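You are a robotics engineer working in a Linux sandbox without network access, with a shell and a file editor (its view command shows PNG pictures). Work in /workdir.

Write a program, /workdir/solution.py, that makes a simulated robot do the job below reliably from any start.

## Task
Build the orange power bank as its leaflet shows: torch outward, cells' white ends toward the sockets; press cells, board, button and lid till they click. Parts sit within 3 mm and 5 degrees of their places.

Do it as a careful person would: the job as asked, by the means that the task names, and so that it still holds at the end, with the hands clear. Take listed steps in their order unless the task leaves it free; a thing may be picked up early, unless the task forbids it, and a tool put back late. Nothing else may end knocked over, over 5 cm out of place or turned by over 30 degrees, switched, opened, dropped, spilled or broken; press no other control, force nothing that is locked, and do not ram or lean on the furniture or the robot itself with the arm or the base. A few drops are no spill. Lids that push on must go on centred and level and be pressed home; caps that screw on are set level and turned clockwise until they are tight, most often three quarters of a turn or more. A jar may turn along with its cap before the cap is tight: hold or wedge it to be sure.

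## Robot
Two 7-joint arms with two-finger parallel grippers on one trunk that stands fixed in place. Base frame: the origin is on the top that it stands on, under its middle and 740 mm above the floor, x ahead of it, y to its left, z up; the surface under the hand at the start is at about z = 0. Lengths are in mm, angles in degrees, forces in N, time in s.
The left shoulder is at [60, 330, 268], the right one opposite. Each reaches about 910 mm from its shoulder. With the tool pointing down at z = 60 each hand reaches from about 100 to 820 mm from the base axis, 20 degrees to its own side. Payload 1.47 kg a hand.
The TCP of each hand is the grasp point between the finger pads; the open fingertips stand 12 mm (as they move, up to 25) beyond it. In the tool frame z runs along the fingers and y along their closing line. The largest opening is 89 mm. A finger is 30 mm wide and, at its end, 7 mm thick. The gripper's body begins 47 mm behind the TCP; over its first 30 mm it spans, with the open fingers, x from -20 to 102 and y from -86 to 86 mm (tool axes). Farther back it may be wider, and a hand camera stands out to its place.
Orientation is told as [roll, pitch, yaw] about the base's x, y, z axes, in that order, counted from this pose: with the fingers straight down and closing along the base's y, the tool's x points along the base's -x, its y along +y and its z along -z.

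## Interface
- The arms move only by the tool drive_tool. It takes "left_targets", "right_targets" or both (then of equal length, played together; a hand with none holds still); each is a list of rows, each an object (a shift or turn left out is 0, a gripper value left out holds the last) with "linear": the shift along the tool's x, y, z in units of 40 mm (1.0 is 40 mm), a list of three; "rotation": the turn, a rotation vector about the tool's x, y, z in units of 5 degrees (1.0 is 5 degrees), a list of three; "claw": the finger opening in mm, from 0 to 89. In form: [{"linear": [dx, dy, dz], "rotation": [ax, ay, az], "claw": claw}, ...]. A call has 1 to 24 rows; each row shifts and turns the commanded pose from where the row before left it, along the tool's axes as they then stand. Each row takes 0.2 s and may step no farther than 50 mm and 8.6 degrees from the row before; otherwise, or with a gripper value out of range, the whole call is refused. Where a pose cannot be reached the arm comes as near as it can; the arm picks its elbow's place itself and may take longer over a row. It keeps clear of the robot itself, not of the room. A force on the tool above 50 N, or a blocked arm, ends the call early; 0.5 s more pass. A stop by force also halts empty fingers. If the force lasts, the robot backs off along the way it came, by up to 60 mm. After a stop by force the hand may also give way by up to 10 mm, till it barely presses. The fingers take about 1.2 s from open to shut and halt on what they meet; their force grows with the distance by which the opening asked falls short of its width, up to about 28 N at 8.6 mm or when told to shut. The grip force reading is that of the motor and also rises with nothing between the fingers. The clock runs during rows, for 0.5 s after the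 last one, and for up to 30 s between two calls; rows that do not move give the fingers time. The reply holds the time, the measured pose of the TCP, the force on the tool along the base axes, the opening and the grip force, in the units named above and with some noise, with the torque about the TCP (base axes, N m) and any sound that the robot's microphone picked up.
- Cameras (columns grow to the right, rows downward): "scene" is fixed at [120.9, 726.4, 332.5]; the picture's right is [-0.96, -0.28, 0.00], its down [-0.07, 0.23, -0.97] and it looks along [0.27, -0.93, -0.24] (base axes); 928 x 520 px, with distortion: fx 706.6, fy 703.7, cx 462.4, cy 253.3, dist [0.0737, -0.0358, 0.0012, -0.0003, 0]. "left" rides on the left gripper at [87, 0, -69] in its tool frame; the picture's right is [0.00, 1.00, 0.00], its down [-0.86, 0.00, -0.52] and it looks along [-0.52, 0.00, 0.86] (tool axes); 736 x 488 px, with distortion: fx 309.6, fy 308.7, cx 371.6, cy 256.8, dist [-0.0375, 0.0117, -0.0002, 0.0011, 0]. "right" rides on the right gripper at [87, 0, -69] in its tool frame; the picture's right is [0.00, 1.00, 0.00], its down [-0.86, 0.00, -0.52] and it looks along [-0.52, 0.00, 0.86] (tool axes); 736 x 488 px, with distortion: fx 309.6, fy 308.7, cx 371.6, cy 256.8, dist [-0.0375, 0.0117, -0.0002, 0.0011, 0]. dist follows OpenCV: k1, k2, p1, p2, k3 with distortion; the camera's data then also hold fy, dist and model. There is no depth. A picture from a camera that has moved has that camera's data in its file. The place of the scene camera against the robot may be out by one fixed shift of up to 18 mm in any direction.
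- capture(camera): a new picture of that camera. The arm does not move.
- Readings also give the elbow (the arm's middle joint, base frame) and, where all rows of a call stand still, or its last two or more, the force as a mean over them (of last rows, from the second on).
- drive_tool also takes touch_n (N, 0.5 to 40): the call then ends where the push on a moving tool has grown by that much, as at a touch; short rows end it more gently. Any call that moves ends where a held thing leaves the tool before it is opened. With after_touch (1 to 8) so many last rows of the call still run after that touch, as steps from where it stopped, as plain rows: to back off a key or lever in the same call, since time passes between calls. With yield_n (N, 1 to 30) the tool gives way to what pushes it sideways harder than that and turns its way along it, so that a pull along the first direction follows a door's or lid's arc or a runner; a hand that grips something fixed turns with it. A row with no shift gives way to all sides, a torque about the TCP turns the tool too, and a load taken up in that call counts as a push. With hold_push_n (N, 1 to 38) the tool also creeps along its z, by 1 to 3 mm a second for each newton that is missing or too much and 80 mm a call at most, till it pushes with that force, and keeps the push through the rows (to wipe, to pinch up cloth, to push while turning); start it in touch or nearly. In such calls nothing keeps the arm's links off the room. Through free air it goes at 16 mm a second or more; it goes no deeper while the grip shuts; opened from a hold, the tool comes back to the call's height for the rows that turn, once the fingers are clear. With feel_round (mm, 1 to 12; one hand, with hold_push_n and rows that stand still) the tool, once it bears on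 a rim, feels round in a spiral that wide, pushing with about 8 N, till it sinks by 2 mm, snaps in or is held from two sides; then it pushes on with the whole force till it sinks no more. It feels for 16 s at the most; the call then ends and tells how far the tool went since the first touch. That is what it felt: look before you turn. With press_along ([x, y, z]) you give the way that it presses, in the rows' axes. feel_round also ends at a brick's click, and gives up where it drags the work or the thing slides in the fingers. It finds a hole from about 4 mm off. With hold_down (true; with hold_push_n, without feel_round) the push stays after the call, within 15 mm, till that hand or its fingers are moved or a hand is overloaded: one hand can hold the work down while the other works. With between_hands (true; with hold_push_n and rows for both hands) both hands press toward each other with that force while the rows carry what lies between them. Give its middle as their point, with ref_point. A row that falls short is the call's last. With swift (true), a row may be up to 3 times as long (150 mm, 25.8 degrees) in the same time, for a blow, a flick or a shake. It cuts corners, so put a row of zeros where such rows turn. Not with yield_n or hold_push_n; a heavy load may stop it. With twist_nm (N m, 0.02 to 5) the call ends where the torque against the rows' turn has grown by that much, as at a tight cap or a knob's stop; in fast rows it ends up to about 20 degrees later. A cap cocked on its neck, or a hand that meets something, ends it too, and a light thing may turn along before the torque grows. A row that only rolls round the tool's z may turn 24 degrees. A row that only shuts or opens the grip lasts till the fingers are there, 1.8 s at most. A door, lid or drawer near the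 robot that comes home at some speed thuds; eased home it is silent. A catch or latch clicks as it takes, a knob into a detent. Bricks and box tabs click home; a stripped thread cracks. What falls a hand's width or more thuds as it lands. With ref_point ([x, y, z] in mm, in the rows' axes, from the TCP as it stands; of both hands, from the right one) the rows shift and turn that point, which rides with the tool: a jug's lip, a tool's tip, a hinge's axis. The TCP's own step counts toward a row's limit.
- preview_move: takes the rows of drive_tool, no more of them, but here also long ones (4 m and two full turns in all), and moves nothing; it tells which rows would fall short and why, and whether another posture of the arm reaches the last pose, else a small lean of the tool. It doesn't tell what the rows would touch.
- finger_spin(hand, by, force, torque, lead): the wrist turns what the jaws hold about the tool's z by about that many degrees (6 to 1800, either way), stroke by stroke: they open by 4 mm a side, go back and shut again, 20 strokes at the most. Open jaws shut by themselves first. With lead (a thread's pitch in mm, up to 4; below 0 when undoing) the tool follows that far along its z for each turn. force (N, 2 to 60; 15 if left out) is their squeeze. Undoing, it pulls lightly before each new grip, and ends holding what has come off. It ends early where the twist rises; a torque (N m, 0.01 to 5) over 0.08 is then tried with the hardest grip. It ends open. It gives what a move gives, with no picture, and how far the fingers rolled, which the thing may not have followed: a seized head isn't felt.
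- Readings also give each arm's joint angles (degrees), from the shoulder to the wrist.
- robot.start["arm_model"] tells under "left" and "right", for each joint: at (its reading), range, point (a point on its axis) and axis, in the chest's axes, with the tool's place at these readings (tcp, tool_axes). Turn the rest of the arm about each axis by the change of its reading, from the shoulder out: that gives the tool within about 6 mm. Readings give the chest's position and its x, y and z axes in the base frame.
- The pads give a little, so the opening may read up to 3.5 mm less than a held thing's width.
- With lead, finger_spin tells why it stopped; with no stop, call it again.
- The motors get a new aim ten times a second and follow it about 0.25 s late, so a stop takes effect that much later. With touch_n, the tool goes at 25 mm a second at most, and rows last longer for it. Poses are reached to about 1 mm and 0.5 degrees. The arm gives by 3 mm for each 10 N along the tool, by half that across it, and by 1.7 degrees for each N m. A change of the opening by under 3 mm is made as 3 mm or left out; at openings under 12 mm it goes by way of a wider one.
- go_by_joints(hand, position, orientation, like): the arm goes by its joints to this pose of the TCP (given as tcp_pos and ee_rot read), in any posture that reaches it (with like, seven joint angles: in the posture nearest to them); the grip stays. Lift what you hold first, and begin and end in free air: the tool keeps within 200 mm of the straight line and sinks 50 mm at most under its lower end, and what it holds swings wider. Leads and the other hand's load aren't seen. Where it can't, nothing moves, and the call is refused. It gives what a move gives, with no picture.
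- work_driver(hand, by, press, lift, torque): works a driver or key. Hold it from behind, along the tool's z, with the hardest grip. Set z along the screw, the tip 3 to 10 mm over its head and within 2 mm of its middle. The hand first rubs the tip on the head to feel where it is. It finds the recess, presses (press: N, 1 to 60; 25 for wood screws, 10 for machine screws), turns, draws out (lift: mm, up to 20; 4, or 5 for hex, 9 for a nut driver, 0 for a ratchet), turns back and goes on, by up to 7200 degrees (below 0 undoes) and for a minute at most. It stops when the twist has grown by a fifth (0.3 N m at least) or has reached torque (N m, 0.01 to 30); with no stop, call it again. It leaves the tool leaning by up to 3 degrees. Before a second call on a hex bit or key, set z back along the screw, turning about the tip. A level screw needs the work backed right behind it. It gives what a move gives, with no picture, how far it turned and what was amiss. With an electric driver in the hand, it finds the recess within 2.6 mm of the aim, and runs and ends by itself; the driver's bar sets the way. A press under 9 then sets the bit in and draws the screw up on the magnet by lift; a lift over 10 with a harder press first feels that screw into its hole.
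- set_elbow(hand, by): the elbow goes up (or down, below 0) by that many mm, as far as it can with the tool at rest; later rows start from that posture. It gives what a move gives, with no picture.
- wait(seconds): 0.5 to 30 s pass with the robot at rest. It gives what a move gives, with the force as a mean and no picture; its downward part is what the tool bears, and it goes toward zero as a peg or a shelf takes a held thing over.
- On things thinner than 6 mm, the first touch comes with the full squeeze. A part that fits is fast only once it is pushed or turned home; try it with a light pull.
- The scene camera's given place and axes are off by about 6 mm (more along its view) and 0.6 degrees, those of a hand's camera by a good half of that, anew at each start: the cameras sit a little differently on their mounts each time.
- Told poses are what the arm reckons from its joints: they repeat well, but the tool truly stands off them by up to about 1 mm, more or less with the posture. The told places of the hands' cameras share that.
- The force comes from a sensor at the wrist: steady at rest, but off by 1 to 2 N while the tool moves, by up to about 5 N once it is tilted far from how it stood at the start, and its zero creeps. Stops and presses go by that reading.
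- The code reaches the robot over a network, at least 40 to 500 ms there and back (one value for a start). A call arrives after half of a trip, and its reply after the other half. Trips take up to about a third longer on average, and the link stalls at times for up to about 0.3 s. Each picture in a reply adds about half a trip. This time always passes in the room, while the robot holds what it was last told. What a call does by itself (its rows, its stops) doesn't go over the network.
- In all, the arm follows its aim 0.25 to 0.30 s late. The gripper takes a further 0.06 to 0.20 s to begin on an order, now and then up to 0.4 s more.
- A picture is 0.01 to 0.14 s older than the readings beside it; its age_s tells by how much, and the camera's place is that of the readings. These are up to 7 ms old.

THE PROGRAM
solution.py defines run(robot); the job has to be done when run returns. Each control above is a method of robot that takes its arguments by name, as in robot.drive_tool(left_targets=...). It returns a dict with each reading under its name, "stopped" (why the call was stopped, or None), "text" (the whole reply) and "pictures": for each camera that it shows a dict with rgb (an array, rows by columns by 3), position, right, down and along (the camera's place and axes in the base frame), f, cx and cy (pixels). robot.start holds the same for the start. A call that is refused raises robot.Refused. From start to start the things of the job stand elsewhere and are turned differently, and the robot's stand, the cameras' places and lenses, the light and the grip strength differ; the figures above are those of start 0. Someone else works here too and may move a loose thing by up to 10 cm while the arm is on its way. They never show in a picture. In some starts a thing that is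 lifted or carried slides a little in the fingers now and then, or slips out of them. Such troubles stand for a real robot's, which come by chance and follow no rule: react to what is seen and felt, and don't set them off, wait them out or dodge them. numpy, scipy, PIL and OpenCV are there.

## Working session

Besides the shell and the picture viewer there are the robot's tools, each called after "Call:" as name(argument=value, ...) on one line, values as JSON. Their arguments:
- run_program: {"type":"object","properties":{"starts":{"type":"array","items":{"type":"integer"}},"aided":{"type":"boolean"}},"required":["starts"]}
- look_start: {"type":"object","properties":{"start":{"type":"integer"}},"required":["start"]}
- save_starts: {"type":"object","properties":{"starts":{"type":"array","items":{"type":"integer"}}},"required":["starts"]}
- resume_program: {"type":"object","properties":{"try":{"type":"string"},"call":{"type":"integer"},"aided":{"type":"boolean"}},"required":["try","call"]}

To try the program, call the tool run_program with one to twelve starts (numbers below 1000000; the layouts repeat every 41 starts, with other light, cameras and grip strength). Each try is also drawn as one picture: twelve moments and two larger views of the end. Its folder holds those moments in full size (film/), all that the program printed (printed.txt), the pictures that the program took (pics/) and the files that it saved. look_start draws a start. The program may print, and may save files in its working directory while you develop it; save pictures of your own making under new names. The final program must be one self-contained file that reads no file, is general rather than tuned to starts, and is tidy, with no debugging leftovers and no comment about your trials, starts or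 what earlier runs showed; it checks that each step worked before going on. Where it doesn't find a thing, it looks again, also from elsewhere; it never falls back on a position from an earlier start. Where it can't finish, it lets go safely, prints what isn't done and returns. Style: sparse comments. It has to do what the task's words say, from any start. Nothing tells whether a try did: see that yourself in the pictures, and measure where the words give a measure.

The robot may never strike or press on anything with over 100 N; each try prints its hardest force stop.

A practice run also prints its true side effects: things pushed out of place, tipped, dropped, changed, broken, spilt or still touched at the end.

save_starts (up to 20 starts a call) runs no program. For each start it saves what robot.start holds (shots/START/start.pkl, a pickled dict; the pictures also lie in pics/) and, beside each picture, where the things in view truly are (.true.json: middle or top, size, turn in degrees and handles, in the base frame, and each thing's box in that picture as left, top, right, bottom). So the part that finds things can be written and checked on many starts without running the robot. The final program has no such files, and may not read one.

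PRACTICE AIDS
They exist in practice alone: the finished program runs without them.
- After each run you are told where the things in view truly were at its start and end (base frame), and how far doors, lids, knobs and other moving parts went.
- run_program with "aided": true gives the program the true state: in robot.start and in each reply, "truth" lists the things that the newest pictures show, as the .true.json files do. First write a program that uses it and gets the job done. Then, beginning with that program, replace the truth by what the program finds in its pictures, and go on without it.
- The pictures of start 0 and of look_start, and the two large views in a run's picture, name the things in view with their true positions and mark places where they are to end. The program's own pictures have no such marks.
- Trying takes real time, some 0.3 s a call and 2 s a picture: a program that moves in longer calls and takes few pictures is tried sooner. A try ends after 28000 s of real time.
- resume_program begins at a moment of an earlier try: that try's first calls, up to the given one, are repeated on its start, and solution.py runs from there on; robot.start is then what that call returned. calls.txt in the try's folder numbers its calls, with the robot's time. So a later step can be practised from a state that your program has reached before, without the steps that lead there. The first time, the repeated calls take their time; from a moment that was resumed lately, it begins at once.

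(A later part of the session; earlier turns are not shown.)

```bash
cd /workdir; sed -n 420,860p src/f_job.py; cat src/g_run.py
```

```text
        if abs(self.width(hand) - grasp.width + give) > min(2, 0.5 * grasp.width):
            self.barred.append((hand, goal))
            self.claw(hand, opening)
            self.line(hand, raised(goal, HOVER))
            raise Missing("the fingers did not close on the %s" % thing.part)
        return offset

    def release(self, opening):
        hand, self.load = self.load.hand, None
        for _ in range(2):
            if not self.drive(hand, [{"claw": float(opening)}, {}, {}]):
                break
        self.line(hand, raised(self.aim[hand], 14), 4)
        self.line(hand, raised(self.aim[hand], HOVER - 14))

    def line_up(self, hand, goal, leeway, touch=4):
        """Comes down to a pose, and again if the joints' friction leaves the tool beside it. Tells whether it came freely."""
        aim = goal
        for tries_left in range(3, -1, -1):
            if self.line(hand, aim, 3, rest=1, touch_n=touch):
                return False
            if (np.abs(self.stray(hand, goal)) < leeway).all() or not tries_left:
                return True
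            aim = frame(0.7 * (goal - self.pose(hand))[:3, 3] * [1, 1, 0]) @ aim
            self.line(hand, raised(aim, 4), 4)

    def lower(self, goal, entry, stop):
        """Lowers the load till it touches, or to a height over the goal; a plate feels for its slot. Returns the height."""
        hand = self.load.hand
        if self.line_up(hand, raised(goal, entry), 0.45):
            self.line(hand, raised(self.aim[hand], stop - entry), 1.2, touch_n=4)
        if self.load.thing.kind in SLOTS and self.pose(hand)[2, 3] > goal[2, 3] + 3.5:
            self.note("feel", self.load.thing.kind, goal, self.pose(hand), 0)
            self.drive(hand, [{}, {}], hold_push_n=6, feel_round=3, press_along=(-UP @ goal[:3, :3]).tolist())
            self.aim[hand] = self.pose(hand)
        self.note("down", self.load.thing.kind, goal, self.pose(hand), stop)
        return self.pose(hand)[2, 3] - goal[2, 3]

    def hook_on(self, goal, end):
        """Lowers the lid with one end low, draws that end up to its plate and levels it, so that the other end clears too."""
        def tool(inward, height, pitch):
            return goal @ offset @ frame((end * (93 - inward), 0, height), turn_about(1, end * pitch)) @ flat(-93 * end, 0) @ inv(offset)

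        hand, offset = self.load.hand, self.load.offset
        self.line(hand, tool(-2, 22, 3.5), 8)
        if self.line_up(hand, tool(-2, 15, 3.5), (0.8, 0.4)):
            goal = self.aim[hand] @ inv(tool(-2, 15, 3.5)) @ goal
            if not (self.line(hand, tool(-2, 4.5, 3.5), 1.2, touch_n=4) or self.line(hand, tool(1.2, 4.5, 3.5), 1)):
                self.shell.pose = self.shell.pose @ flat(-1.6 * end, 0)
                if not self.line(hand, tool(2.5, 4.5, 0), 1, touch_n=6):
                    self.line(hand, tool(1.4, -1.5, 0), 1.2, touch_n=4)
        self.note("down", "lid", goal, self.pose(hand), end)
        return self.pose(hand)[2, 3] - goal[2, 3]

    def set_down(self, put):
        load = self.load
        goal = put.pose @ inv(load.offset)
        self.hover(load.hand, put.posture, raised(goal, put.lift))
        self.line(load.hand, raised(goal, 22))
        self.lower(goal, 14, put.lift or -4)
        if load.thing.kind == "shell":
            self.shell.pose = put.pose
        else:
            self.loose.append(load.thing.put_at(put.pose))
        self.release(max(load.grasp.width + 8, 14))

    def put_back(self):
        """Sets the load down where it came from, or else on a free spot."""
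        load = self.load
        self.rise(load.hand)
        for poses in itertools.islice(itertools.chain([[load.thing.pose]] * (not load.thing.stray), self.free_spots(load.thing)), 20):
            places = [(pose, 0) for pose in poses]
            put = self.reach_place(load.hand, places, load.thing, inv(load.offset), load.grasp.width, self.joints(load.hand))
            if put.posture is not None:
                with contextlib.suppress(Barred):
                    return self.set_down(put)
        for poses in self.free_spots(load.thing):
            tool = frame((poses[0] - self.aim[load.hand] @ load.offset)[:3, 3] * [1, 1, 0]) @ self.aim[load.hand]
            if self.open_line(load.hand, tool):
                self.line(load.hand, tool)
                self.lost[load.thing.part] = tool @ load.offset
                return self.let_down()
        raise Trouble("the %s cannot be set down" % load.thing.kind)

    def relay(self, things, stand=False):
        """Brings one of these parts to a spot where it is easier to take, standing it up if asked. Tells whether it could."""
        first = things[0]
        picks = itertools.product(HANDS, things, [grasp for grasp in grasps_of(first.kind) if grasp.direct or not stand])
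        if all(self.reach_part(*pick) is NO_REACH for pick in picks):
            return False
        for poses in itertools.islice(self.free_spots(first), 30):
            poses = [pose @ first.standing() for pose in poses] if stand else poses
            plan = self.plan(things, [(pose, 0) for pose in poses if self.is_easy(first.put_at(pose))], direct=stand)
            self.note("plan", "relay" + " up" * stand, plan)
            if plan.hand:
                self.take(plan)
                self.set_down(plan.put)
                return True
        return False

    def shift_shell(self, needed=True):
        """Moves the shell, as little as will do, to where all its seats can be reached; best of all out in front of the robot."""
        options = []
        for dx, dy, turn in itertools.product(range(-140, 261, 20), range(-200, 201, 20), range(-90, 91, 15)):
            pose = frame((dx, dy, 0)) @ self.shell.pose @ flat(0, 0, 0, turn)
            rear = rear_of(self.shell, pose)
            if (dx or dy or turn) and rear > (-20 if needed else 95):
                cost = np.hypot(dx, dy) + 1.5 * abs(turn) + 2.5 * max(0, 130 - rear)
                options += [(cost + price, gap, pose) for gap, price in ((28, 0), (20, 60), (13, 220))[:2 + needed]]
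        for _, gap, pose in sorted(options, key=lambda option: option[0]):
            if self.is_free(self.shell, pose, gap) and self.is_handy(pose, 45):
                plan = self.plan([self.shell], [(pose, 0)])
                self.note("plan", "shell to %d %d %d" % (*pose[:2, 3], yaw_of(pose)), plan)
                if plan.hand:
                    self.take(plan)
                    self.set_down(plan.put)
                    return True
        return False

    def cramp(self, point):
        """How near a point of the table is to the robot, the leaflet or the wall."""
        return (sum(max(0, 210 - norm(point[:2] - t.pose[:2, 3])) for t in FIXTURES) + max(0, 150 - point[0])
                + max(0, point[0] + 70 - self.room.front) + max(0, self.room.mat_right + 70 - point[1]))

    def pushes(self, thing):
        """Pairs of the shut fingers' spot behind a part and a push from there toward free room, best first."""
        corners, standing, options = apply(thing.pose, thing.shape.corners), thing.kind in SLOTS, []
        x, y, z = middle = (corners.min(0) + corners.max(0)) / 2
        for far, turn in itertools.product((22, 38, 55), range(0, 360, 180 if standing else 45)):
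            way = flat(x, y, 2 * z - 7 if standing else max(z - 1.5, 0.5), yaw_of(thing.pose) + turn)
            back, push = apply(inv(way), corners)[:, 0].min(), way[:3, 0] * far
            loss = self.cramp(middle + push) - self.cramp(middle)
            if (standing or loss < 12) and self.is_free(thing, frame(push) @ thing.pose, 10):
                cost = loss + far * (2 if standing else 0.5) + 4 * (turn % 180 > 0) + 4 * (turn % 90 > 0)
                options += [(cost, way @ flat(back - 12, 0, 0, 90), push), (cost + 25, way @ flat(back - 22, 0), push + 4 * unit(push))]
        return [option[1:] for option in sorted(options, key=lambda option: option[0])]

    def shove(self, thing):
        """Pushes a part with the shut fingers, so that a standing plate falls over. Tells whether it could."""
        def fits(tool, push):
            """Whether the fingers come down behind the part, catch it on their way and meet nothing else."""
            way = [frame(part * push + UP) @ tool for part in (0, 0.5, 1)]
            return (all(finger_room(T, 0, self.around(thing)) > 1 for T in way) and finger_room(way[0], 0, [thing]) > 1
                    and min(finger_room(T, 0, [thing], (0,)) for T in way) < 0)

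        for start, push in self.pushes(thing):
            tool = self.point_at(start, [grasp for grasp in POINTING + CORNERING if fits(start @ grasp.pose, push)])
            if tool is not None:
                hand = self.hand
                self.line(hand, raised(tool, 25))
                if self.line(hand, tool, 2, rest=1, touch_n=3):
                    self.line(hand, raised(self.aim[hand], 1))
                self.line(hand, frame(push + 3 * unit(push)) @ self.aim[hand], 2.5, touch_n=8)
                self.line(hand, frame(-5 * unit(push)) @ self.aim[hand], 3)
                self.line(hand, raised(self.aim[hand], HOVER), 8)
                self.lost[thing.part] = frame(push) @ thing.pose
                return True
        return False

    def make_room(self, thing):
        """Takes away a loose part, or the shell, that lies close beside a part. Tells whether it could."""
        def gap(neighbour):
            return neighbour.shape.distance(apply(inv(neighbour.pose) @ thing.pose, thing.shape.points[::3])).min()

        neighbours = [t for t in self.loose + [self.shell] if t.kind not in SLOTS and not beneath(t, thing.pose[None, :3, 3], 0)[0]]
        return any(self.shift_shell() if t is self.shell else self.relay([t]) for t in sorted(neighbours, key=gap) if t is not thing and gap(t) < 22)

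    def fetch(self, kind, seat):
        for _ in range(7):
            things = [thing for thing in self.loose if thing.part == kind]
            in_the_way = [thing for thing in things if beneath(self.shell, apply(thing.pose, thing.shape.points[::5]), 0).any()]
            things = in_the_way or things
            if not things:
                raise Missing("no %s is to be seen" % kind)
            first = things[0]
            slotted = first.kind in SLOTS and any(beneath(t, first.pose[None, :3, 3], 0)[0] for t in (self.shell, *self.rests.values()))
            if first.kind in SLOTS and first.stray and not slotted and self.shove(first):
                raise Missing("the %s had to be laid over to show which way is up" % kind)
            if first.stray and self.fumbles > 2 and not slotted and self.shove(first):
                self.fumbles = 0
                raise Missing("the %s had to be pushed clear" % kind)
            if first.kind in FALLEN:
                moved = self.relay(things, stand=not first.stray) or self.relay(things, stand=first.stray)
            elif (kind == "lid" and in_the_way or kind == "pad" and tilt_of(first.pose) > 6) and self.relay(things):
                moved = True
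            else:
                plan = self.plan(things, self.seats(kind, seat))
                self.note("plan", kind, plan)
                if plan.hand:
                    return self.take(plan)
                moved = self.relay(things) if self.is_handy(self.shell.pose) else self.shift_shell()
            if not moved:
                if not slotted and self.shove(first):
                    raise Missing("the %s had to be pushed clear" % kind)
                if not self.make_room(first):
                    break
        self.barred.clear()
        raise Missing("the %s cannot be brought to its place" % kind)

    def in_slot(self, seat):
        """Whether the held plate has sunk into its slot and not beside it. Feeling for the slot may have dragged the shell."""
        self.sight_shell([self.look(self.load.hand)], 3)
        off = inv(self.shell.pose @ seat) @ self.pose(self.load.hand) @ self.load.offset
        self.note("slot", self.load.thing.kind, round(off[0, 3], 1), round(off[1, 3], 1))
        return abs(off[0, 3]) < 2.4

    def check_pads(self, shots):
        """The pads lie loose, so one that has been shifted has to be laid again before the lid goes on."""
        built, count = self.built(), len(self.todo)
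        for thing, pad in zip(self.fitted[-2:], built[-2:]):
            others = [t for t in built if t is not pad] + [self.shell]
            views = [(shot.among(others + self.held(shot)), pad.shape) for shot in shots]
            pose, share = fit_lengthwise(views, pad.pose, [2, 2, 0.7, 1, 1, 1.5])
            self.note("pads", "pad", pad.pose, pose, share)
            if share < 0.5 or norm((pose - pad.pose)[:2, 3]) > 3:
                self.fitted.remove(thing)
                self.todo.insert(0, ("pad", thing.pose))
                self.lost["pad"] = pose
        if len(self.todo) > count:
            self.pad_alarms += 1
            raise Stuck("a pad has left its place")

    def insert(self, kind, seat):
        load, manner = self.load, MANNERS[kind]
        if load.thing.kind != kind or not load.grasp.direct:
            raise Stuck("the %s was on its way to the table" % load.thing.part)
        hand = load.hand
        put = self.reach_place(hand, self.seats(kind, seat), load.thing, inv(load.offset), load.grasp.width, self.joints(hand))
        if put.posture is None:
            raise Stuck("the %s cannot be put in as it is held" % kind)
        seat = inv(self.shell.pose) @ put.pose
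        self.hover(hand, put.posture, raised(put.pose @ inv(load.offset), put.lift))
        for i, nudge in enumerate(manner.nudges):
            if i % 3 == 0 or kind == "lid":
                self.line(hand, raised(self.shell.pose @ seat @ inv(load.offset), HOVER), 8)
                shots = self.side_looks(hand, LID_VIEWS, 2) if kind == "lid" else []
                shot = self.look(hand)
                self.sight_load(shot)
                self.sight_shell(shots + [shot], 2.5)
                if kind == "lid" and self.pad_alarms < 4:
                    self.check_pads(shots + [shot])
            if kind != "lid":
                self.line(hand, raised(self.shell.pose @ seat @ inv(load.offset), 24 if kind == "cell" else 17), 8)
                self.sight_shell([self.look(hand)], 2.5 if i else 1)
            goal = self.shell.pose @ seat @ flat(*nudge) @ inv(load.offset)
            lift = min(least_lift(kind, goal, put.opening, self.around()), put.lift + 4) if kind == "cell" else put.lift
            entry = max(lift, manner.entry) + 2.5
            height = self.hook_on(goal, SIDES[i % 2]) if kind == "lid" else self.lower(goal, entry, lift or -1.5 * (kind != "pad"))
            if kind in SLOTS:
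                if -1.7 < height < manner.proud and self.in_slot(seat):
                    self.line(hand, raised(self.aim[hand], 1))
                    return self.release(put.opening)
            elif self.clicked() or height < max(manner.proud, lift + 1.2) or (kind == "cell" and i > 4 and height < entry):
                return self.release(put.opening)
            self.line(hand, raised(self.aim[hand], max(entry - height, 0) + 3), 4)
        raise Stuck("the %s does not go into its place" % kind)

    def check(self, kind, seat):
        """Looks whether the part sits in its place."""
        hand = self.hand
        self.claw(hand, 30 if kind in SLOTS else 60)
        shot = self.look(hand)
        if kind != "lid":
            self.sight_shell([shot], 2.5, [Thing(kind, self.shell.pose @ seat)])
        views = [(shot.among([self.shell] + self.built()), SHAPES[kind])]
        place, turns = self.shell.pose @ seat, {"cell": (0.02, 1, 1.5), "button": (0.02, 0.02, 0.02)}.get(kind, (1, 1, 1.5))
        pose, share = (fit_lengthwise if kind == "pad" else fit)(views, place, np.r_[2, 2, 0.7, turns])
        self.note("check", kind, place, pose, share)
        self.note("paint", kind, Pattern([Thing(kind, np.eye(4))]).match([views[0][0]], pose))
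        if share < (0.7 if kind == "pad" else 0.45):
            self.lost[kind] = place
            raise Missing("the %s is not in its place" % kind)
        askew = norm((pose - place)[:2, 3]) > MANNERS[kind].leeway or abs(wrap(yaw_of(pose) - yaw_of(place))) > 3.5
        if askew and not (kind in PRESS_SPOTS and self.clicked()):
            self.loose.append(Thing(kind, level(pose), kind not in SLOTS))
            raise Barred("the %s lies askew" % kind)

    def unhook(self, seat, tool):
        """Wipes the fingertips in over both ends of a cell's bay, so that an end that lies on a rib drops in."""
        for side in SIDES:
            start, end = (frame(self.shell.pose[:3, :3] @ (side * x, 0, 4)) @ tool for x in (53, 39))
            self.line(self.hand, raised(tool, 16))
            if self.open_line(self.hand, start):
                self.line(self.hand, raised(start, 12))
                if not self.line(self.hand, start, 2, touch_n=3):
                    self.line(self.hand, end, 1.5, touch_n=6)
                self.line(self.hand, raised(self.aim[self.hand], 12), 4)
        self.line(self.hand, raised(tool, HOVER))
        self.check("cell", seat)

    def point_at(self, spot, grasps):
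        """Brings a shut hand over a spot, held in the easiest of these ways, and returns the tool's pose on the spot."""
        options = [(*self.posture(hand, spot @ grasp.pose, 0, self.joints(hand)), hand, grasp) for hand in HANDS for grasp in grasps]
        for _, posture, hand, grasp in sorted((o for o in options if o[1] is not None), key=lambda o: o[0] + o[3].price):
            with contextlib.suppress(Barred):
                self.make_ready(hand, 0)
                self.hover(hand, posture, spot @ grasp.pose)
                return spot @ grasp.pose
        return None

    def poise(self, kind, seat, point):
        """Readies a shut hand for pressing on a point of a seated part and returns the tool's pose there."""
        spot = self.shell.pose @ seat @ frame(point)
        for tool in (spot @ grasp.pose for grasp in POINTING):
            if norm(untwist(inv(self.aim[self.hand]) @ tool)[3:]) < 30 and self.open_line(self.hand, raised(tool, 20), tool, raised(tool, HOVER)):
                self.claw(self.hand, 0)
                return tool
        tool, before = self.point_at(spot, POINTING), self.shell.pose
        if tool is None:
            raise Trouble("no hand reaches the spot to be pressed")
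        if kind != "lid":
            self.sight_shell([self.look(self.hand)], 2.5, [Thing(kind, before @ seat)])
        return self.shell.pose @ inv(before) @ tool

    def press(self, kind, seat):
        """Presses a part with the shut fingers till it clicks."""
        for spot in PRESS_SPOTS.get(kind, ()):
            if self.clicked():
                return
            goal = self.poise(kind, seat, spot)
            hand = self.hand
            self.line(hand, raised(goal, 20))
            if not self.line(hand, raised(goal, 10), 4, touch_n=3):
                self.line(hand, raised(goal, -3), 1.2, touch_n=3)
            self.note("touch", kind, goal, self.pose(hand), self.force(hand))
            height = self.pose(hand)[2, 3] - goal[2, 3]
            if kind == "cell" and spot[0] == 0 and height > 2.5:
                self.unhook(seat, goal)
                continue
            if kind != "cell" and height > 4.5:
                self.line(hand, raised(goal, HOVER), 8)
                break
            for _ in range(16):
                force = self.force(hand)
                if self.clicked() or force[2] > 45 or self.pose(hand)[2, 3] < goal[2, 3] - 4.5:
                    break
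                aside = ((goal - self.pose(hand))[:3, 3] + 0.15 * force) * [1, 1, 0]
                self.line(hand, frame(0.5 * aside - min(2.5, (49 - force[2]) / 3.5) * UP) @ self.aim[hand], 1.3, rest=1)
            self.note("pressed", kind, goal, self.pose(hand), (self.force(hand), self.clicked()))
            self.line(hand, raised(goal, 6), 4)
            self.line(hand, raised(goal, HOVER))
        if kind in PRESS_SPOTS and not self.clicked():
            upturned = kind == "button" and kind in self.lost
            self.loose.append(Thing("upturned button" if upturned else kind, self.shell.pose @ seat, True))
            raise Barred("the %s does not click" % kind)

    def rock(self):
        """Tips the closed bank a little onto either end, so that a plate that leans in its slot falls upright."""
        plan = self.plan([self.shell], [(self.shell.pose, 0)])
        if not plan.hand:
            raise Missing("no hand reaches round the closed bank")
        hand, opening = plan.hand, plan.pick.opening
        self.make_ready(hand, opening)
        self.hover(hand, plan.pick.posture, self.shell.pose @ plan.grasp.pose)
        self.claw(hand, opening)
        self.sight_shell([self.look(hand)], 2.5)
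        offset = self.grip(hand, self.shell, plan.grasp, opening)
        self.load, home = Load(hand, self.shell, plan.grasp, offset, self.width(hand)), self.aim[hand]
        for end in SIDES:
            edge = self.shell.pose @ flat(94 * end, 0)
            self.line(hand, edge @ frame(rot=turn_about(1, ROCKING * end)) @ inv(edge) @ home, 0.6, rest=2)
            self.line(hand, home, 0.6, rest=2)
        self.release(opening)
        self.settled = True

    def fallen_home(self):
        """Whether a part that is due lies in a seat already; that step is then brought forward."""
        for (i, (kind, seat)), thing in itertools.product(enumerate(self.todo), self.loose):
            off = inv(self.shell.pose @ seat) @ thing.pose
            askew = abs(wrap(yaw_of(off), {"pad": 180, "button": 1}.get(kind, 360)))
            if (kind == thing.kind == self.todo[0][0] and (kind != "lid" or self.clicked()) and askew < 4 + 4 * self.clicked()
                    and norm(off[:2, 3]) < MANNERS[kind].leeway + 3 * self.clicked() and off[2, 3] < MANNERS[kind].proud):
                self.todo.insert(0, self.todo.pop(i))
                self.loose.remove(thing)
                return True
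        return False

    def advance(self, trouble):
        """Fits the next part, after making up for the last trouble."""
        if isinstance(trouble, Stuck):
            self.put_back()
        surveyed = self.stale
        if surveyed:
            self.survey()
        if not self.todo:
            return self.rock()
        at_home = (surveyed or self.clicked()) and not self.load and self.fallen_home()
        if not (self.fitted or self.load or at_home):
            handy = self.is_handy(self.shell.pose)
            if not handy or rear_of(self.shell, self.shell.pose) < 70:
                self.shift_shell(needed=not handy)
        if not (self.load or at_home) and self.todo[0][0] == "cell" and self.wanted()["cell"] % 2 == 0:
            self.order_lanes()
        kind, seat = self.todo[0]
        if at_home:
            tool = self.poise(kind, seat, (0, 0, 10))
            self.line(self.hand, raised(tool, HOVER))
        else:
            if not self.load:
                self.fetch(kind, seat)
            self.clicks_before = self.clicks
            self.insert(kind, seat)
        self.check(kind, seat)
        self.press(kind, seat)
        self.fitted.append(Thing(*self.todo.pop(0)))
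        self.clicks_before = self.clicks

    def build(self):
        self.room = self.room or self.find_room()
        trouble, setbacks = None, collections.Counter()
        while not self.settled:
            try:
                self.advance(trouble)
                trouble = None
            except (Barred, Missing, Slipped, Stuck, np.linalg.LinAlgError, self.robot.Refused) as error:
                trouble = error
                self.note("again", trouble)
                self.stale |= not isinstance(error, Barred)
                setbacks[len(self.todo)] += 1 if isinstance(error, Barred) else 2
                if setbacks[len(self.todo)] > 36:
                    raise
                if isinstance(error, Slipped):
                    self.lost[error.part] = error.pose
                    self.read(self.robot.wait(seconds=1.5))

    def let_down(self):
        hand = self.load.hand
        self.line(hand, raised(self.aim[hand], -self.aim[hand][2, 3]), 3, touch_n=4)
        self.release(min(self.width(hand) + 10, 89))

    def withdraw(self):
        """Sets down what a hand still holds and takes the hand away."""
        for way in (self.put_back, self.let_down):
            with contextlib.suppress(Trouble, self.robot.Refused):
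                if self.load:
                    way()
        with contextlib.suppress(Trouble, self.robot.Refused):
            if self.room:
                self.rise(self.hand)
                self.travel(self.hand, PARKED[self.hand])


def run(robot):
    builder = Builder(robot)
    try:
        builder.build()
        print("The power bank is built.")
    except (Trouble, np.linalg.LinAlgError, robot.Refused) as error:
        left = ["fit the " + kind for kind, _ in builder.todo] + ["settle the plates"]
        print("Not finished: %s. Still to do: %s." % (error, ", ".join(left)))
    builder.withdraw()
```

```bash
cd /workdir; cat src/d_parts.py; cat dev/replay.py; cat final.sh mk.sh
```

```text
# ---------------------------------------------------------------- parts (x runs from the torch to the sockets)

RIM, FLOOR, PEDESTAL = 11.35, 2.25, 9.1
SLOTS = {"torch plate": -90.45, "contact plate": -16.82, "socket plate": 90.45}
BAYS = (-53.05, 19.45)
LANE = 11.12
CELL_RADIUS, BUTTON_X, BOARD_X = 9.25, 63.07, 71.57
LEAN = 15  # of the hand, to lay a cell in beside its neighbour
STEEP = 57  # of the hand, to take a lying part so that it can be stood up
SIDES = (-1, 1)


def tip_of(opening):
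    """How far the fingertips stand beyond the TCP."""
    return np.sqrt(55 ** 2 - (opening / 2 - 9) ** 2) - 30.04


FINGER_SEAT = twist(np.array([0.42, 0.05, -0.55, 0.06, -0.57, 0.02]))


@functools.lru_cache(40)
def finger_shape(opening):
    tip, half = tip_of(opening), opening / 2 + 0.15
    solids, links = [], []
    for s in SIDES:
        solids += [slab((tip - 38.3, tip - 0.3), (-15.1, 15.1), 4.1, (s * half, s * (half + 1.75)), 1, "black", 3),
                   slab((tip - 40, tip), (-16, 16), 3.1, (s * (half + 1.75), s * (half + 6.75)), 1, "black", 3),
                   box((-7.6, 7.6), (s * (half + 6.75), s * (half + 13.85)), (tip - 10.65, tip - 60), "black")]
        links += [box((-20, 18.5), (s * (half + 3), s * (half + 30)), (tip - 38, tip - 80)),
                  box((-20, 18.5), (s * (half - 1), s * (half + 45)), (tip - 46, tip - 80))]
    return Shape(solids, 1.5, links)


def shell_shape():
    inner = (-20.75, 20.75)
    solids = [box((-94, 94), inner, (0, FLOOR)), box((55.05, 86.1), (-15, 15), (0, PEDESTAL))]
    for s in SIDES:
        solids += [box((-94, 94), (s * 20.75, s * 23.2), (0, RIM)), box((s * 92.2, s * 94), inner, (0, 5.2))]
        solids += [box((t * 92.2, t * 94), (s * 18.1, s * 20.75), (0, RIM)) for t in SIDES]
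        y, z = s * 11.35, (1, FLOOR + 0.12)
        for plus, minus in ((-31, -77.15), (41.5, -4.65)):
            solids += [box((plus - 6.55, plus + 6.55), (y - 1.3, y + 1.3), z, "ink"),
                       box((plus - 1.3, plus + 1.3), (y - 6.55, y + 6.55), z, "ink"),
                       box((minus - 4.27, minus + 4.27), (y - 1.3, y + 1.3), z, "ink")]
    ribs = (((-88.7, -86.1), RIM), ((-20, -18.5), 10), ((-15.13, -13.6), 10), ((52.5, 55.05), RIM), ((86.1, 88.7), PEDESTAL))
    solids += [box(x, inner, (0, top)) for x, top in ribs]
    solids += [box(x, (-1.5, 1.5), (0, RIM)) for x in ((-86.1, -20), (-13.6, 52.5))]
    tabs = [box(x, (s * 6, s * 16), (4, 16)) for x in ((-86.4, -85.6), (52.2, 53.2)) for s in SIDES]
    return Shape(solids, 2.5, tabs)


def lid_shape():
    solids = [box((-94, 94), (-23.2, 23.2), (12.6, 15)), drum(6.88, (14, 15.1), 2, "ink", (BUTTON_X, 0))]
    for s in SIDES:
        solids += [box((-94, 94), (s * 20.75, s * 23.2), (0, 12.6)), box((s * 92.2, s * 94), (-18.1, 18.1), (9, 12.6))]
        solids += [box((t * 92.2, t * 94), (s * 18.1, s * 20.75), (0, 12.6)) for t in SIDES]
    return Shape(solids, 2.0)


def plate_shape(paint):
    return Shape([Solid([(-20.27, 0), (20.27, 0), (20.27, 19.1), (18.37, 21), (-18.37, 21), (-20.27, 19.1)], -1.24, 1.24, 0, paint)], 1.0)


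SHAPES = {
    "shell": shell_shape(), "lid": lid_shape(),
    "torch plate": plate_shape("white"), "contact plate": plate_shape("blue"), "socket plate": plate_shape("black"),
    "cell": Shape([drum(CELL_RADIUS, (-32, 21.2), 0, "green"), drum(CELL_RADIUS + 0.1, (21.2, 32), 0, "white")], 1.5),
    "board": Shape([box((-15.5, 13.6), (-19.5, 19.5), (0, 1.55), "red"), box((-12.05, -4.95), (-3.5, 3.5), (1, 3.6), "ink"),
                    box((-12.9, -6.2), (9.15, 15.8), (1, 5.5), "ink")]
                   + [box((0.1, 15), (s * 2.46, s * 15.5), (1.5, 8.2), "ink") for s in SIDES], 1.0),
    "button": Shape([drum(6.1, (0, 13.5), 2, "yellow")], 1.5),
    "pad": Shape([box((-32, 32), (-19.5, 19.5), (0, 3), "grey")], 1.5),
    "cell rest": Shape([box((-30, 30), (-75, 75), (0, 4), "white")], 3.0, [box((s * 20, s * 27), (-69, 69), (0, 6.5)) for s in SIDES]),
    "plate rest": Shape([box((-52, 52), (-26, 26), (0, 4), "grey")]
                        + [box((x - 4, x + 4), (-23, 23), (0, 10), "grey") for x in (-38, 0, 38)], 3.0),
    "board rest": Shape([box((-24, 24), (-28, 28), (0, 3), "white"), box((-12, 12), (-15, 15), (0, 12.5), "white")], 3.0),
    "pad rest": Shape([box((-35, 35), (-52, 52), (0, 3), "white")]
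                      + [box((-29, 29), (y - 14, y + 14), (0, 12.5), "white") for y in (-31, 31)], 3.0),
    "arm base": Shape([drum(65, (0, 14), 2, "white"), drum(54, (0, 300), 2, "white")], 50.0),
    "mast": Shape([drum(54, (0, 70), 2, "grey")], 50.0),
}

# A part that has fallen over is a kind of its own, with z up. It is righted, or brought a step nearer to that,
# by a turn that takes its -x end down; a part that is let go short of level drops the rest of the way.
HALF_TURN = flat(0, 0, 0, 180)
PLATE_LAID = frame((-10.5, 0, 1.24), turn_about(1, 90))
Fallen = collections.namedtuple("Fallen", "part laid turn marks")
FALLEN = {
    "lying torch plate": Fallen("torch plate", PLATE_LAID, 90, [drum(6.3, (2, 2.6), 2, "ink", (3, 0)), drum(4.6, (2, 2.9), 2, "yellow", (3, 0))]),
    "prone torch plate": Fallen("torch plate", PLATE_LAID @ HALF_TURN, 90, []),
    "lying contact plate": Fallen("contact plate", PLATE_LAID, 90, [box((-2.3, 7.6), (s * 6.1, s * 16.1), (2, 2.6), "ink") for s in SIDES]),
    "lying socket plate": Fallen("socket plate", PLATE_LAID, 90, [box((-2, 4.2), (s * 2.2, s * 15.7), (2, 2.6), "ink") for s in SIDES]),
    "prone board": Fallen("board", frame((0, 0, 8.2), turn_about(1, 180)), 103, []),
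    "lying button": Fallen("button", frame((-6.75, 0, 6.1), turn_about(1, 90)), 78, []),
    "upturned button": Fallen("button", frame((0, 0, 13.5), turn_about(1, 180)), 66, []),
}
SHAPES.update((kind, Shape([solid.moved(f.laid) for solid in SHAPES[f.part].solids] + f.marks, 1.0)) for kind, f in FALLEN.items())
ROUND_TOPPED = Shape([drum(radius, span, 0, "yellow", (0, 6.1)) for radius, span in ((6.1, (-6.75, 5.6)), (5.1, (5.6, 6.75)))], 0.7)
ON_END = frame((0, 10.5, 20.27), turn_about(0, 90))


# ---------------------------------------------------------------- grasps

class Grasp:
    """The tool's pose in a part's frame. Those that are not direct serve only to bring a part to a better spot.

    With a probe, the fingers go up to that much deeper, till they touch what the part lies on."""

    def __init__(self, width, tips, yaw, shift=0.0, lean=0.0, direct=True, price=0.0, probe=0.0, aside=0.0):
        corner = 12.5 * abs(np.sin(np.radians(lean)))
        self.tips = frame((shift, 0, tips + corner)) @ down(0, 0, 0, yaw) @ frame((aside, 0, 0), turn_about(1, lean))
        self.pose = self.tips @ frame((0, 0, -tip_of(width)))
        self.width, self.direct, self.probe = width, direct, probe
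        self.price = price + abs(lean) + 0.04 * lean ** 2


def grasps_of(kind):
    ways, leans = (0, 180), (0, -12, 12, -24, 24)
    if kind in SLOTS:
        return ([Grasp(2.5, tips - abs(lean) / 20, yaw, 0, lean, price=10 * (tips - 11)) for tips in (11, 14) for yaw in (-90, 90) for lean in leans]
                + [Grasp(40.5, 8, yaw, 0, lean, False, 40, 0, lean / 4) for yaw in ways for lean in (0, -20, 20, -32, 32)])
    if kind == "lying button":
        return [Grasp(12.2, 2.8, 0, -4, STEEP)] + [
            Grasp(width, 2, yaw + way, 0, lean, False, abs(aside), 0, aside + 6 * np.sign(lean))
            for width, yaw in ((12.2, 0), (13.5, 90)) for way in ways for lean in leans for aside in ((0, 4 * np.sign(lean)) if lean else (0, -9, 9))]
    if kind == "upturned button":
        return [Grasp(12.2, 2.8, 0, -6, STEEP)] + [Grasp(12.2, 5.5, yaw, 7.5, 0, False) for yaw in ways]
    if kind in FALLEN:
        long, short, shift = (39, 30, 2.5) if kind == "prone board" else (40.5, 21, -1.5)
        return ([Grasp(long, 3.5, 0, shift, STEEP, probe=4.5)]
                + [Grasp(width, 2.8, yaw + way, 0, lean, False, abs(aside), 4.5, aside + 12.5 * np.sign(lean))
                   for width, yaw, reach in ((long, 0, 6), (short, 90, 14)) for way in ways
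                   for lean in (0, -15, 15, -30, 30, 45) for aside in (0, -reach, reach)])
    if kind == "cell":
        return ([Grasp(18.5, -2.2, yaw, shift, 0, price=abs(shift)) for yaw in ways for shift in (0, -13, 13)]
                + [Grasp(18.5, -6, yaw, shift, lean, False, abs(shift)) for yaw in ways for shift in (0, -24, 24)
                   for lean in (0, -18, 18, -32, 32)]
                + [Grasp(64, -5, yaw, 0, lean, False, 10 + abs(aside), 0, aside) for yaw in (-90, 90)
                   for lean, aside in ((0, 0), (0, -9), (0, 9), (-25, 0), (25, 0), (-25, -12), (25, 12))])
    if kind == "board":
        return ([Grasp(31, 3, yaw, -0.7, lean, lean == 0) for yaw in ways for lean in (0, -10, 10)]
                + [Grasp(31, 5, yaw, shift, 0, False, 20) for yaw in ways for shift in (-0.7, 11, 18)]
                + [Grasp(31, 2.5, yaw, 7.5, lean, False, 0, 0, 9 * np.sign(lean)) for yaw in ways for lean in (-20, 20, -32, 32)]
                + [Grasp(30.5, 2.3, yaw, 0, 0, False, 60 + abs(aside), 4.5, aside) for yaw in (-90, 90) for aside in (0, -12, 12)])
    if kind == "button":
        return ([Grasp(12.2, 5.5, yaw, 7.5) for yaw in ways]
                + [Grasp(12.2, 2.5, 0, 0, lean, False) for lean in (0, -18, 18, -32, 32, 45)])
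    if kind == "pad":
        return ([Grasp(39, -3 - abs(lean) / 20, 0, 0, lean) for lean in leans]
                + [Grasp(39, 2.8, 0, shift, 0, True, 60 + abs(shift), 5) for shift in (0, -14, 14)]
                + [Grasp(64, 2.8, 90, 0, 0, False, 70 + abs(aside), 5, aside) for aside in (0, -10, 10)])
    return ([Grasp(46.4, 3, yaw, shift, lean, price=abs(shift)) for yaw in ways for shift in (0, -30, 30) for lean in leans]
            + [Grasp(46.4, tips, yaw, shift, 0, False, abs(shift) + 4 * tips) for tips in (6, 10) for yaw in ways
               for shift in (0, -50, 50, -72, 72) if kind == "lid"])


POINTING = [Grasp(0, 0, yaw, 0, lean) for lean in (0, -12, 12, -24, 24) for yaw in (0, 180)]
CORNERING = [Grasp(0, 0, yaw, 0, lean, aside=10 * np.sign(lean)) for lean in (-12, 12, -24, 24) for yaw in (0, 180)]


def twins_of(kind):
    """Turns that leave a part looking the same, each with a price."""
    if kind == "cell":
        return [(frame(rot=turn_about(0, a)), 2 * abs(a)) for a in (0, -8, 8, -LEAN, LEAN)]
    turns = range(0, 360, 30) if kind in ("button", "upturned button") else (0, 180) if kind == "pad" else (0,)
    return [(flat(0, 0, 0, a), 0) for a in turns]


class Thing:
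    """A stray thing may lean on others. Sure is the weight of what has shown which way round it lies."""

    def __init__(self, kind, pose, stray=False, sure=0.05):
        self.kind, self.pose, self.stray, self.sure, self.shape = kind, pose, stray, sure, SHAPES[kind]
        self.part = FALLEN[kind].part if kind in FALLEN else kind

    def play(self, shift, height, turn):
        """How far off the pose may be, along and about its own axes."""
        half = np.ptp(self.shape.corners, axis=0) / 2
        lean = np.minimum(3 * height, 100 * height / half[[1, 0]]) if self.stray else (0, 4 * (self.kind in SLOTS) + (self.kind == "cell"))
        spin = (0, 1, 1) if self.kind in ("cell", "lying button") else self.part != "button"
        return np.r_[shift, shift, height, np.maximum(np.r_[lean, turn] * spin, 0.02)]

    def grounded(self, pose):
        """A measured pose, kept from sinking into the table. The button is too small to show a slight tilt there."""
        low = apply(pose, self.shape.corners)[:, 2].min()
        if self.part == "button" and low < 2 and tilt_of(pose) < 12:
            return flat(*pose[:2, 3], 0, yaw_of(pose))
        return raised(pose, max(0, -low))

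    def foot(self, pose):
        """The middle of the edge that is lowest in this pose."""
        return self.shape.corners[np.argmin(apply(pose, self.shape.corners)[:, 2])] * [1, 0, 1]

    def standing(self):
        """The pose over a spot in which a fallen part is let go. The board is held higher, to keep the camera off the table."""
        turn = frame(rot=turn_about(1, -FALLEN[self.kind].turn))
        return raised(turn @ frame(-self.foot(turn)), 20 * (self.part == "board"))

    def put_at(self, pose):
        """The thing as it is after it has been let go in this pose."""
        if self.kind not in FALLEN or tilt_of(pose) < 45:
            return Thing(self.kind, pose, sure=self.sure)
        thing = Thing(self.part, pose @ FALLEN[self.kind].laid)
        if self.kind == "upturned button":
            thing = Thing("lying button", thing.pose @ inv(FALLEN["lying button"].laid), sure=1)
        foot, yaw = thing.foot(thing.pose), np.degrees(np.arctan2(-thing.pose[0, 1], thing.pose[1, 1]))
        thing.pose = flat(*apply(thing.pose, foot)[:2], 0, yaw) @ flat(-foot[0], 0)
        return thing


FIXTURES = [Thing("mast", flat(0, 0))] + [Thing("arm base", flat(*SHOULDER[hand][:2])) for hand in HANDS]


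class Load:
    """A part in a hand; the offset is its pose in the tool's frame."""

    def __init__(self, hand, thing, grasp, offset, width):
        self.hand, self.thing, self.grasp, self.offset, self.width = hand, thing, grasp, offset, width

    def balls(self):
        corners = self.thing.shape.corners
        low, high = corners.min(0), corners.max(0)
        spots = [(x, y, low[2] + 4) for x in np.linspace(low[0] + 4, high[0] - 4, 4) for y in (low[1] + 4, high[1] - 4)]
        return [(*p, 5) for p in apply(self.offset, spots)]

    def gone(self, width, grip):
        return width < self.width - min(4, 0.5 * self.width) or grip < 0.8


STEPS = ([(kind, flat(x, 0, FLOOR)) for kind, x in SLOTS.items()]
         + [("cell", flat(x, s * LANE, FLOOR + CELL_RADIUS + 0.2)) for x in BAYS for s in SIDES]
         + [("board", flat(BOARD_X, 0, PEDESTAL)), ("button", flat(BUTTON_X, 0, PEDESTAL + 3.6))]
         + [("pad", flat(x, 0, FLOOR + 2 * CELL_RADIUS + 0.2)) for x in BAYS] + [("lid", flat(0, 0, RIM))])
MISTAKES = {"shell": [HALF_TURN], "cell": [flat(-10.8, 0, 0, 180)]}  # poses that look much alike from afar
RESTING = {"cell": CELL_RADIUS}
RACK = {"torch plate": flat(-38, 0, 4), "contact plate": flat(0, 0, 4), "socket plate": flat(38, 0, 4)}
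RESTING_PADS = [Thing("pad", flat(0, 31 * s, 13)) for s in SIDES]
PRESS_SPOTS = {"cell": [(x, 0, CELL_RADIUS) for x in (0, 0, 1, 12, -12)], "board": [(x, 0, 8.2) for x in (0, -8, 4)],
               "button": [(0, 0, 13.5)] * 2, "lid": [(x, 0, 15) for x in (0, -45, 35)]}

# entry: height over its seat at which a part meets the shell. proud: how far it may stand up when let go.
# slide: the least shift in the fingers that the camera can tell. leeway: how far off it may lie before it is pressed.
Manner = collections.namedtuple("Manner", "entry proud slide leeway nudges")
ROUND_ABOUT = [(0, 0), (0, 0), (1.2, 0), (-1.2, 0), (0, 1.2), (0, -1.2), (2.4, 0), (-2.4, 0)]
ALONG_SLOT = [(0, 0), (0, 3), (0, -3), (0, 0), (0, 6), (0, -6)]
ALONG_BAY = [(0, 0), (1.3, 0), (-1.3, 0), (2.8, 0), (-2.8, 0), (0, 0)]
MANNERS = {kind: Manner(RIM - FLOOR + 2, 5, 3, 3, ALONG_SLOT) for kind in SLOTS}
MANNERS.update(cell=Manner(RIM - FLOOR, 5.5, 2, 4, ALONG_BAY), board=Manner(3.5, 6.3, 2.2, 2.2, ROUND_ABOUT),
               button=Manner(2, 7, 2.5, 2.3, ROUND_ABOUT), pad=Manner(1, 4, np.inf, 2, ROUND_ABOUT),
               lid=Manner(14.5, 2.8, 0.8, 3, [(0, 0), (0, 0), (0, 0.6), (0, -0.6)]))
"""Rebuilds shots from the pictures of an unaided run."""
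import sys,glob,json
exec(open('/workdir/dev/n29.py').read())
def pic(run,n):
    f=[f for f in glob.glob('/workdir/runs/%s/pics/%03d_*.png'%(run,n)) if 'scene' not in f][0]
    d=json.load(open(f[:-4]+'.json')); d['rgb']=cv2.imread(f)[...,::-1]
    axes=Rotation.from_matrix(np.array([d[k] for k in ("right","down","along")],float).T).as_matrix()
    tool=frame(d['position'],axes)@inv(frame((87,0,-69),NOMINAL_MOUNT[:3,:3]))
    return d,tool[:3,3],f.split('_')[-1][:-4]
def shot_of(run,n,opening,mount=NOMINAL_MOUNT):
    d,tcp,h=pic(run,n); s=Shot(d,tcp,opening,mount); s.blinds=[(finger_shape(round(opening)),s.tool@FINGER_SEAT,1.0)]; return s
def mount_of(run,ns):
    views=[]
    for n,w in zip(ns,(88.8,50,15)):
        s=shot_of(run,n,w); s.camera,s.blinds=NOMINAL_MOUNT,[]; views.append((s,finger_shape(w)))
    seat,_=fit(views,FINGER_SEAT,[4,3,4,.4,.4,.4]); seat,share=fit(views,seat,[1,1,1,.3,.3,.3],False)
    print('mount',share,untwist(inv(FINGER_SEAT)@seat)); return FINGER_SEAT@inv(seat)@NOMINAL_MOUNT
def said(s,what,kind,a=None,b=None,c=None):
    if what in('find','confirm','hunt'):
        if what=='hunt': print('   %s %s %.2f %.2f %s yaw %.0f tilt %.0f'%(what,kind,a,b,c[:3,3],yaw_of(c),tilt_of(c)))
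    elif isinstance(a,np.ndarray): print(what,kind,untwist(inv(a)@b),c)
    elif what=='plan': print(what,kind,a.hand,a.cost)
    else: print(what,kind,a,b,c)
Chart.note=said
class Rep(Builder):
    note=said
    def __init__(s): super().__init__(Fake())
cat src/a_kin.py src/b_arms.py src/c_see.py src/d_parts.py src/e_find.py src/f_job.py src/g_run.py | grep -v '^ *self\.note(' > solution.py
python3 -m py_compile solution.py
cat src/a_kin.py src/b_arms.py src/c_see.py src/d_parts.py src/e_find.py src/f_job.py dev/dev.py $2 > solution.py
printf 'def run(robot):\n    %s\n' "$1" >> solution.py
python3 -m py_compile solution.py
```

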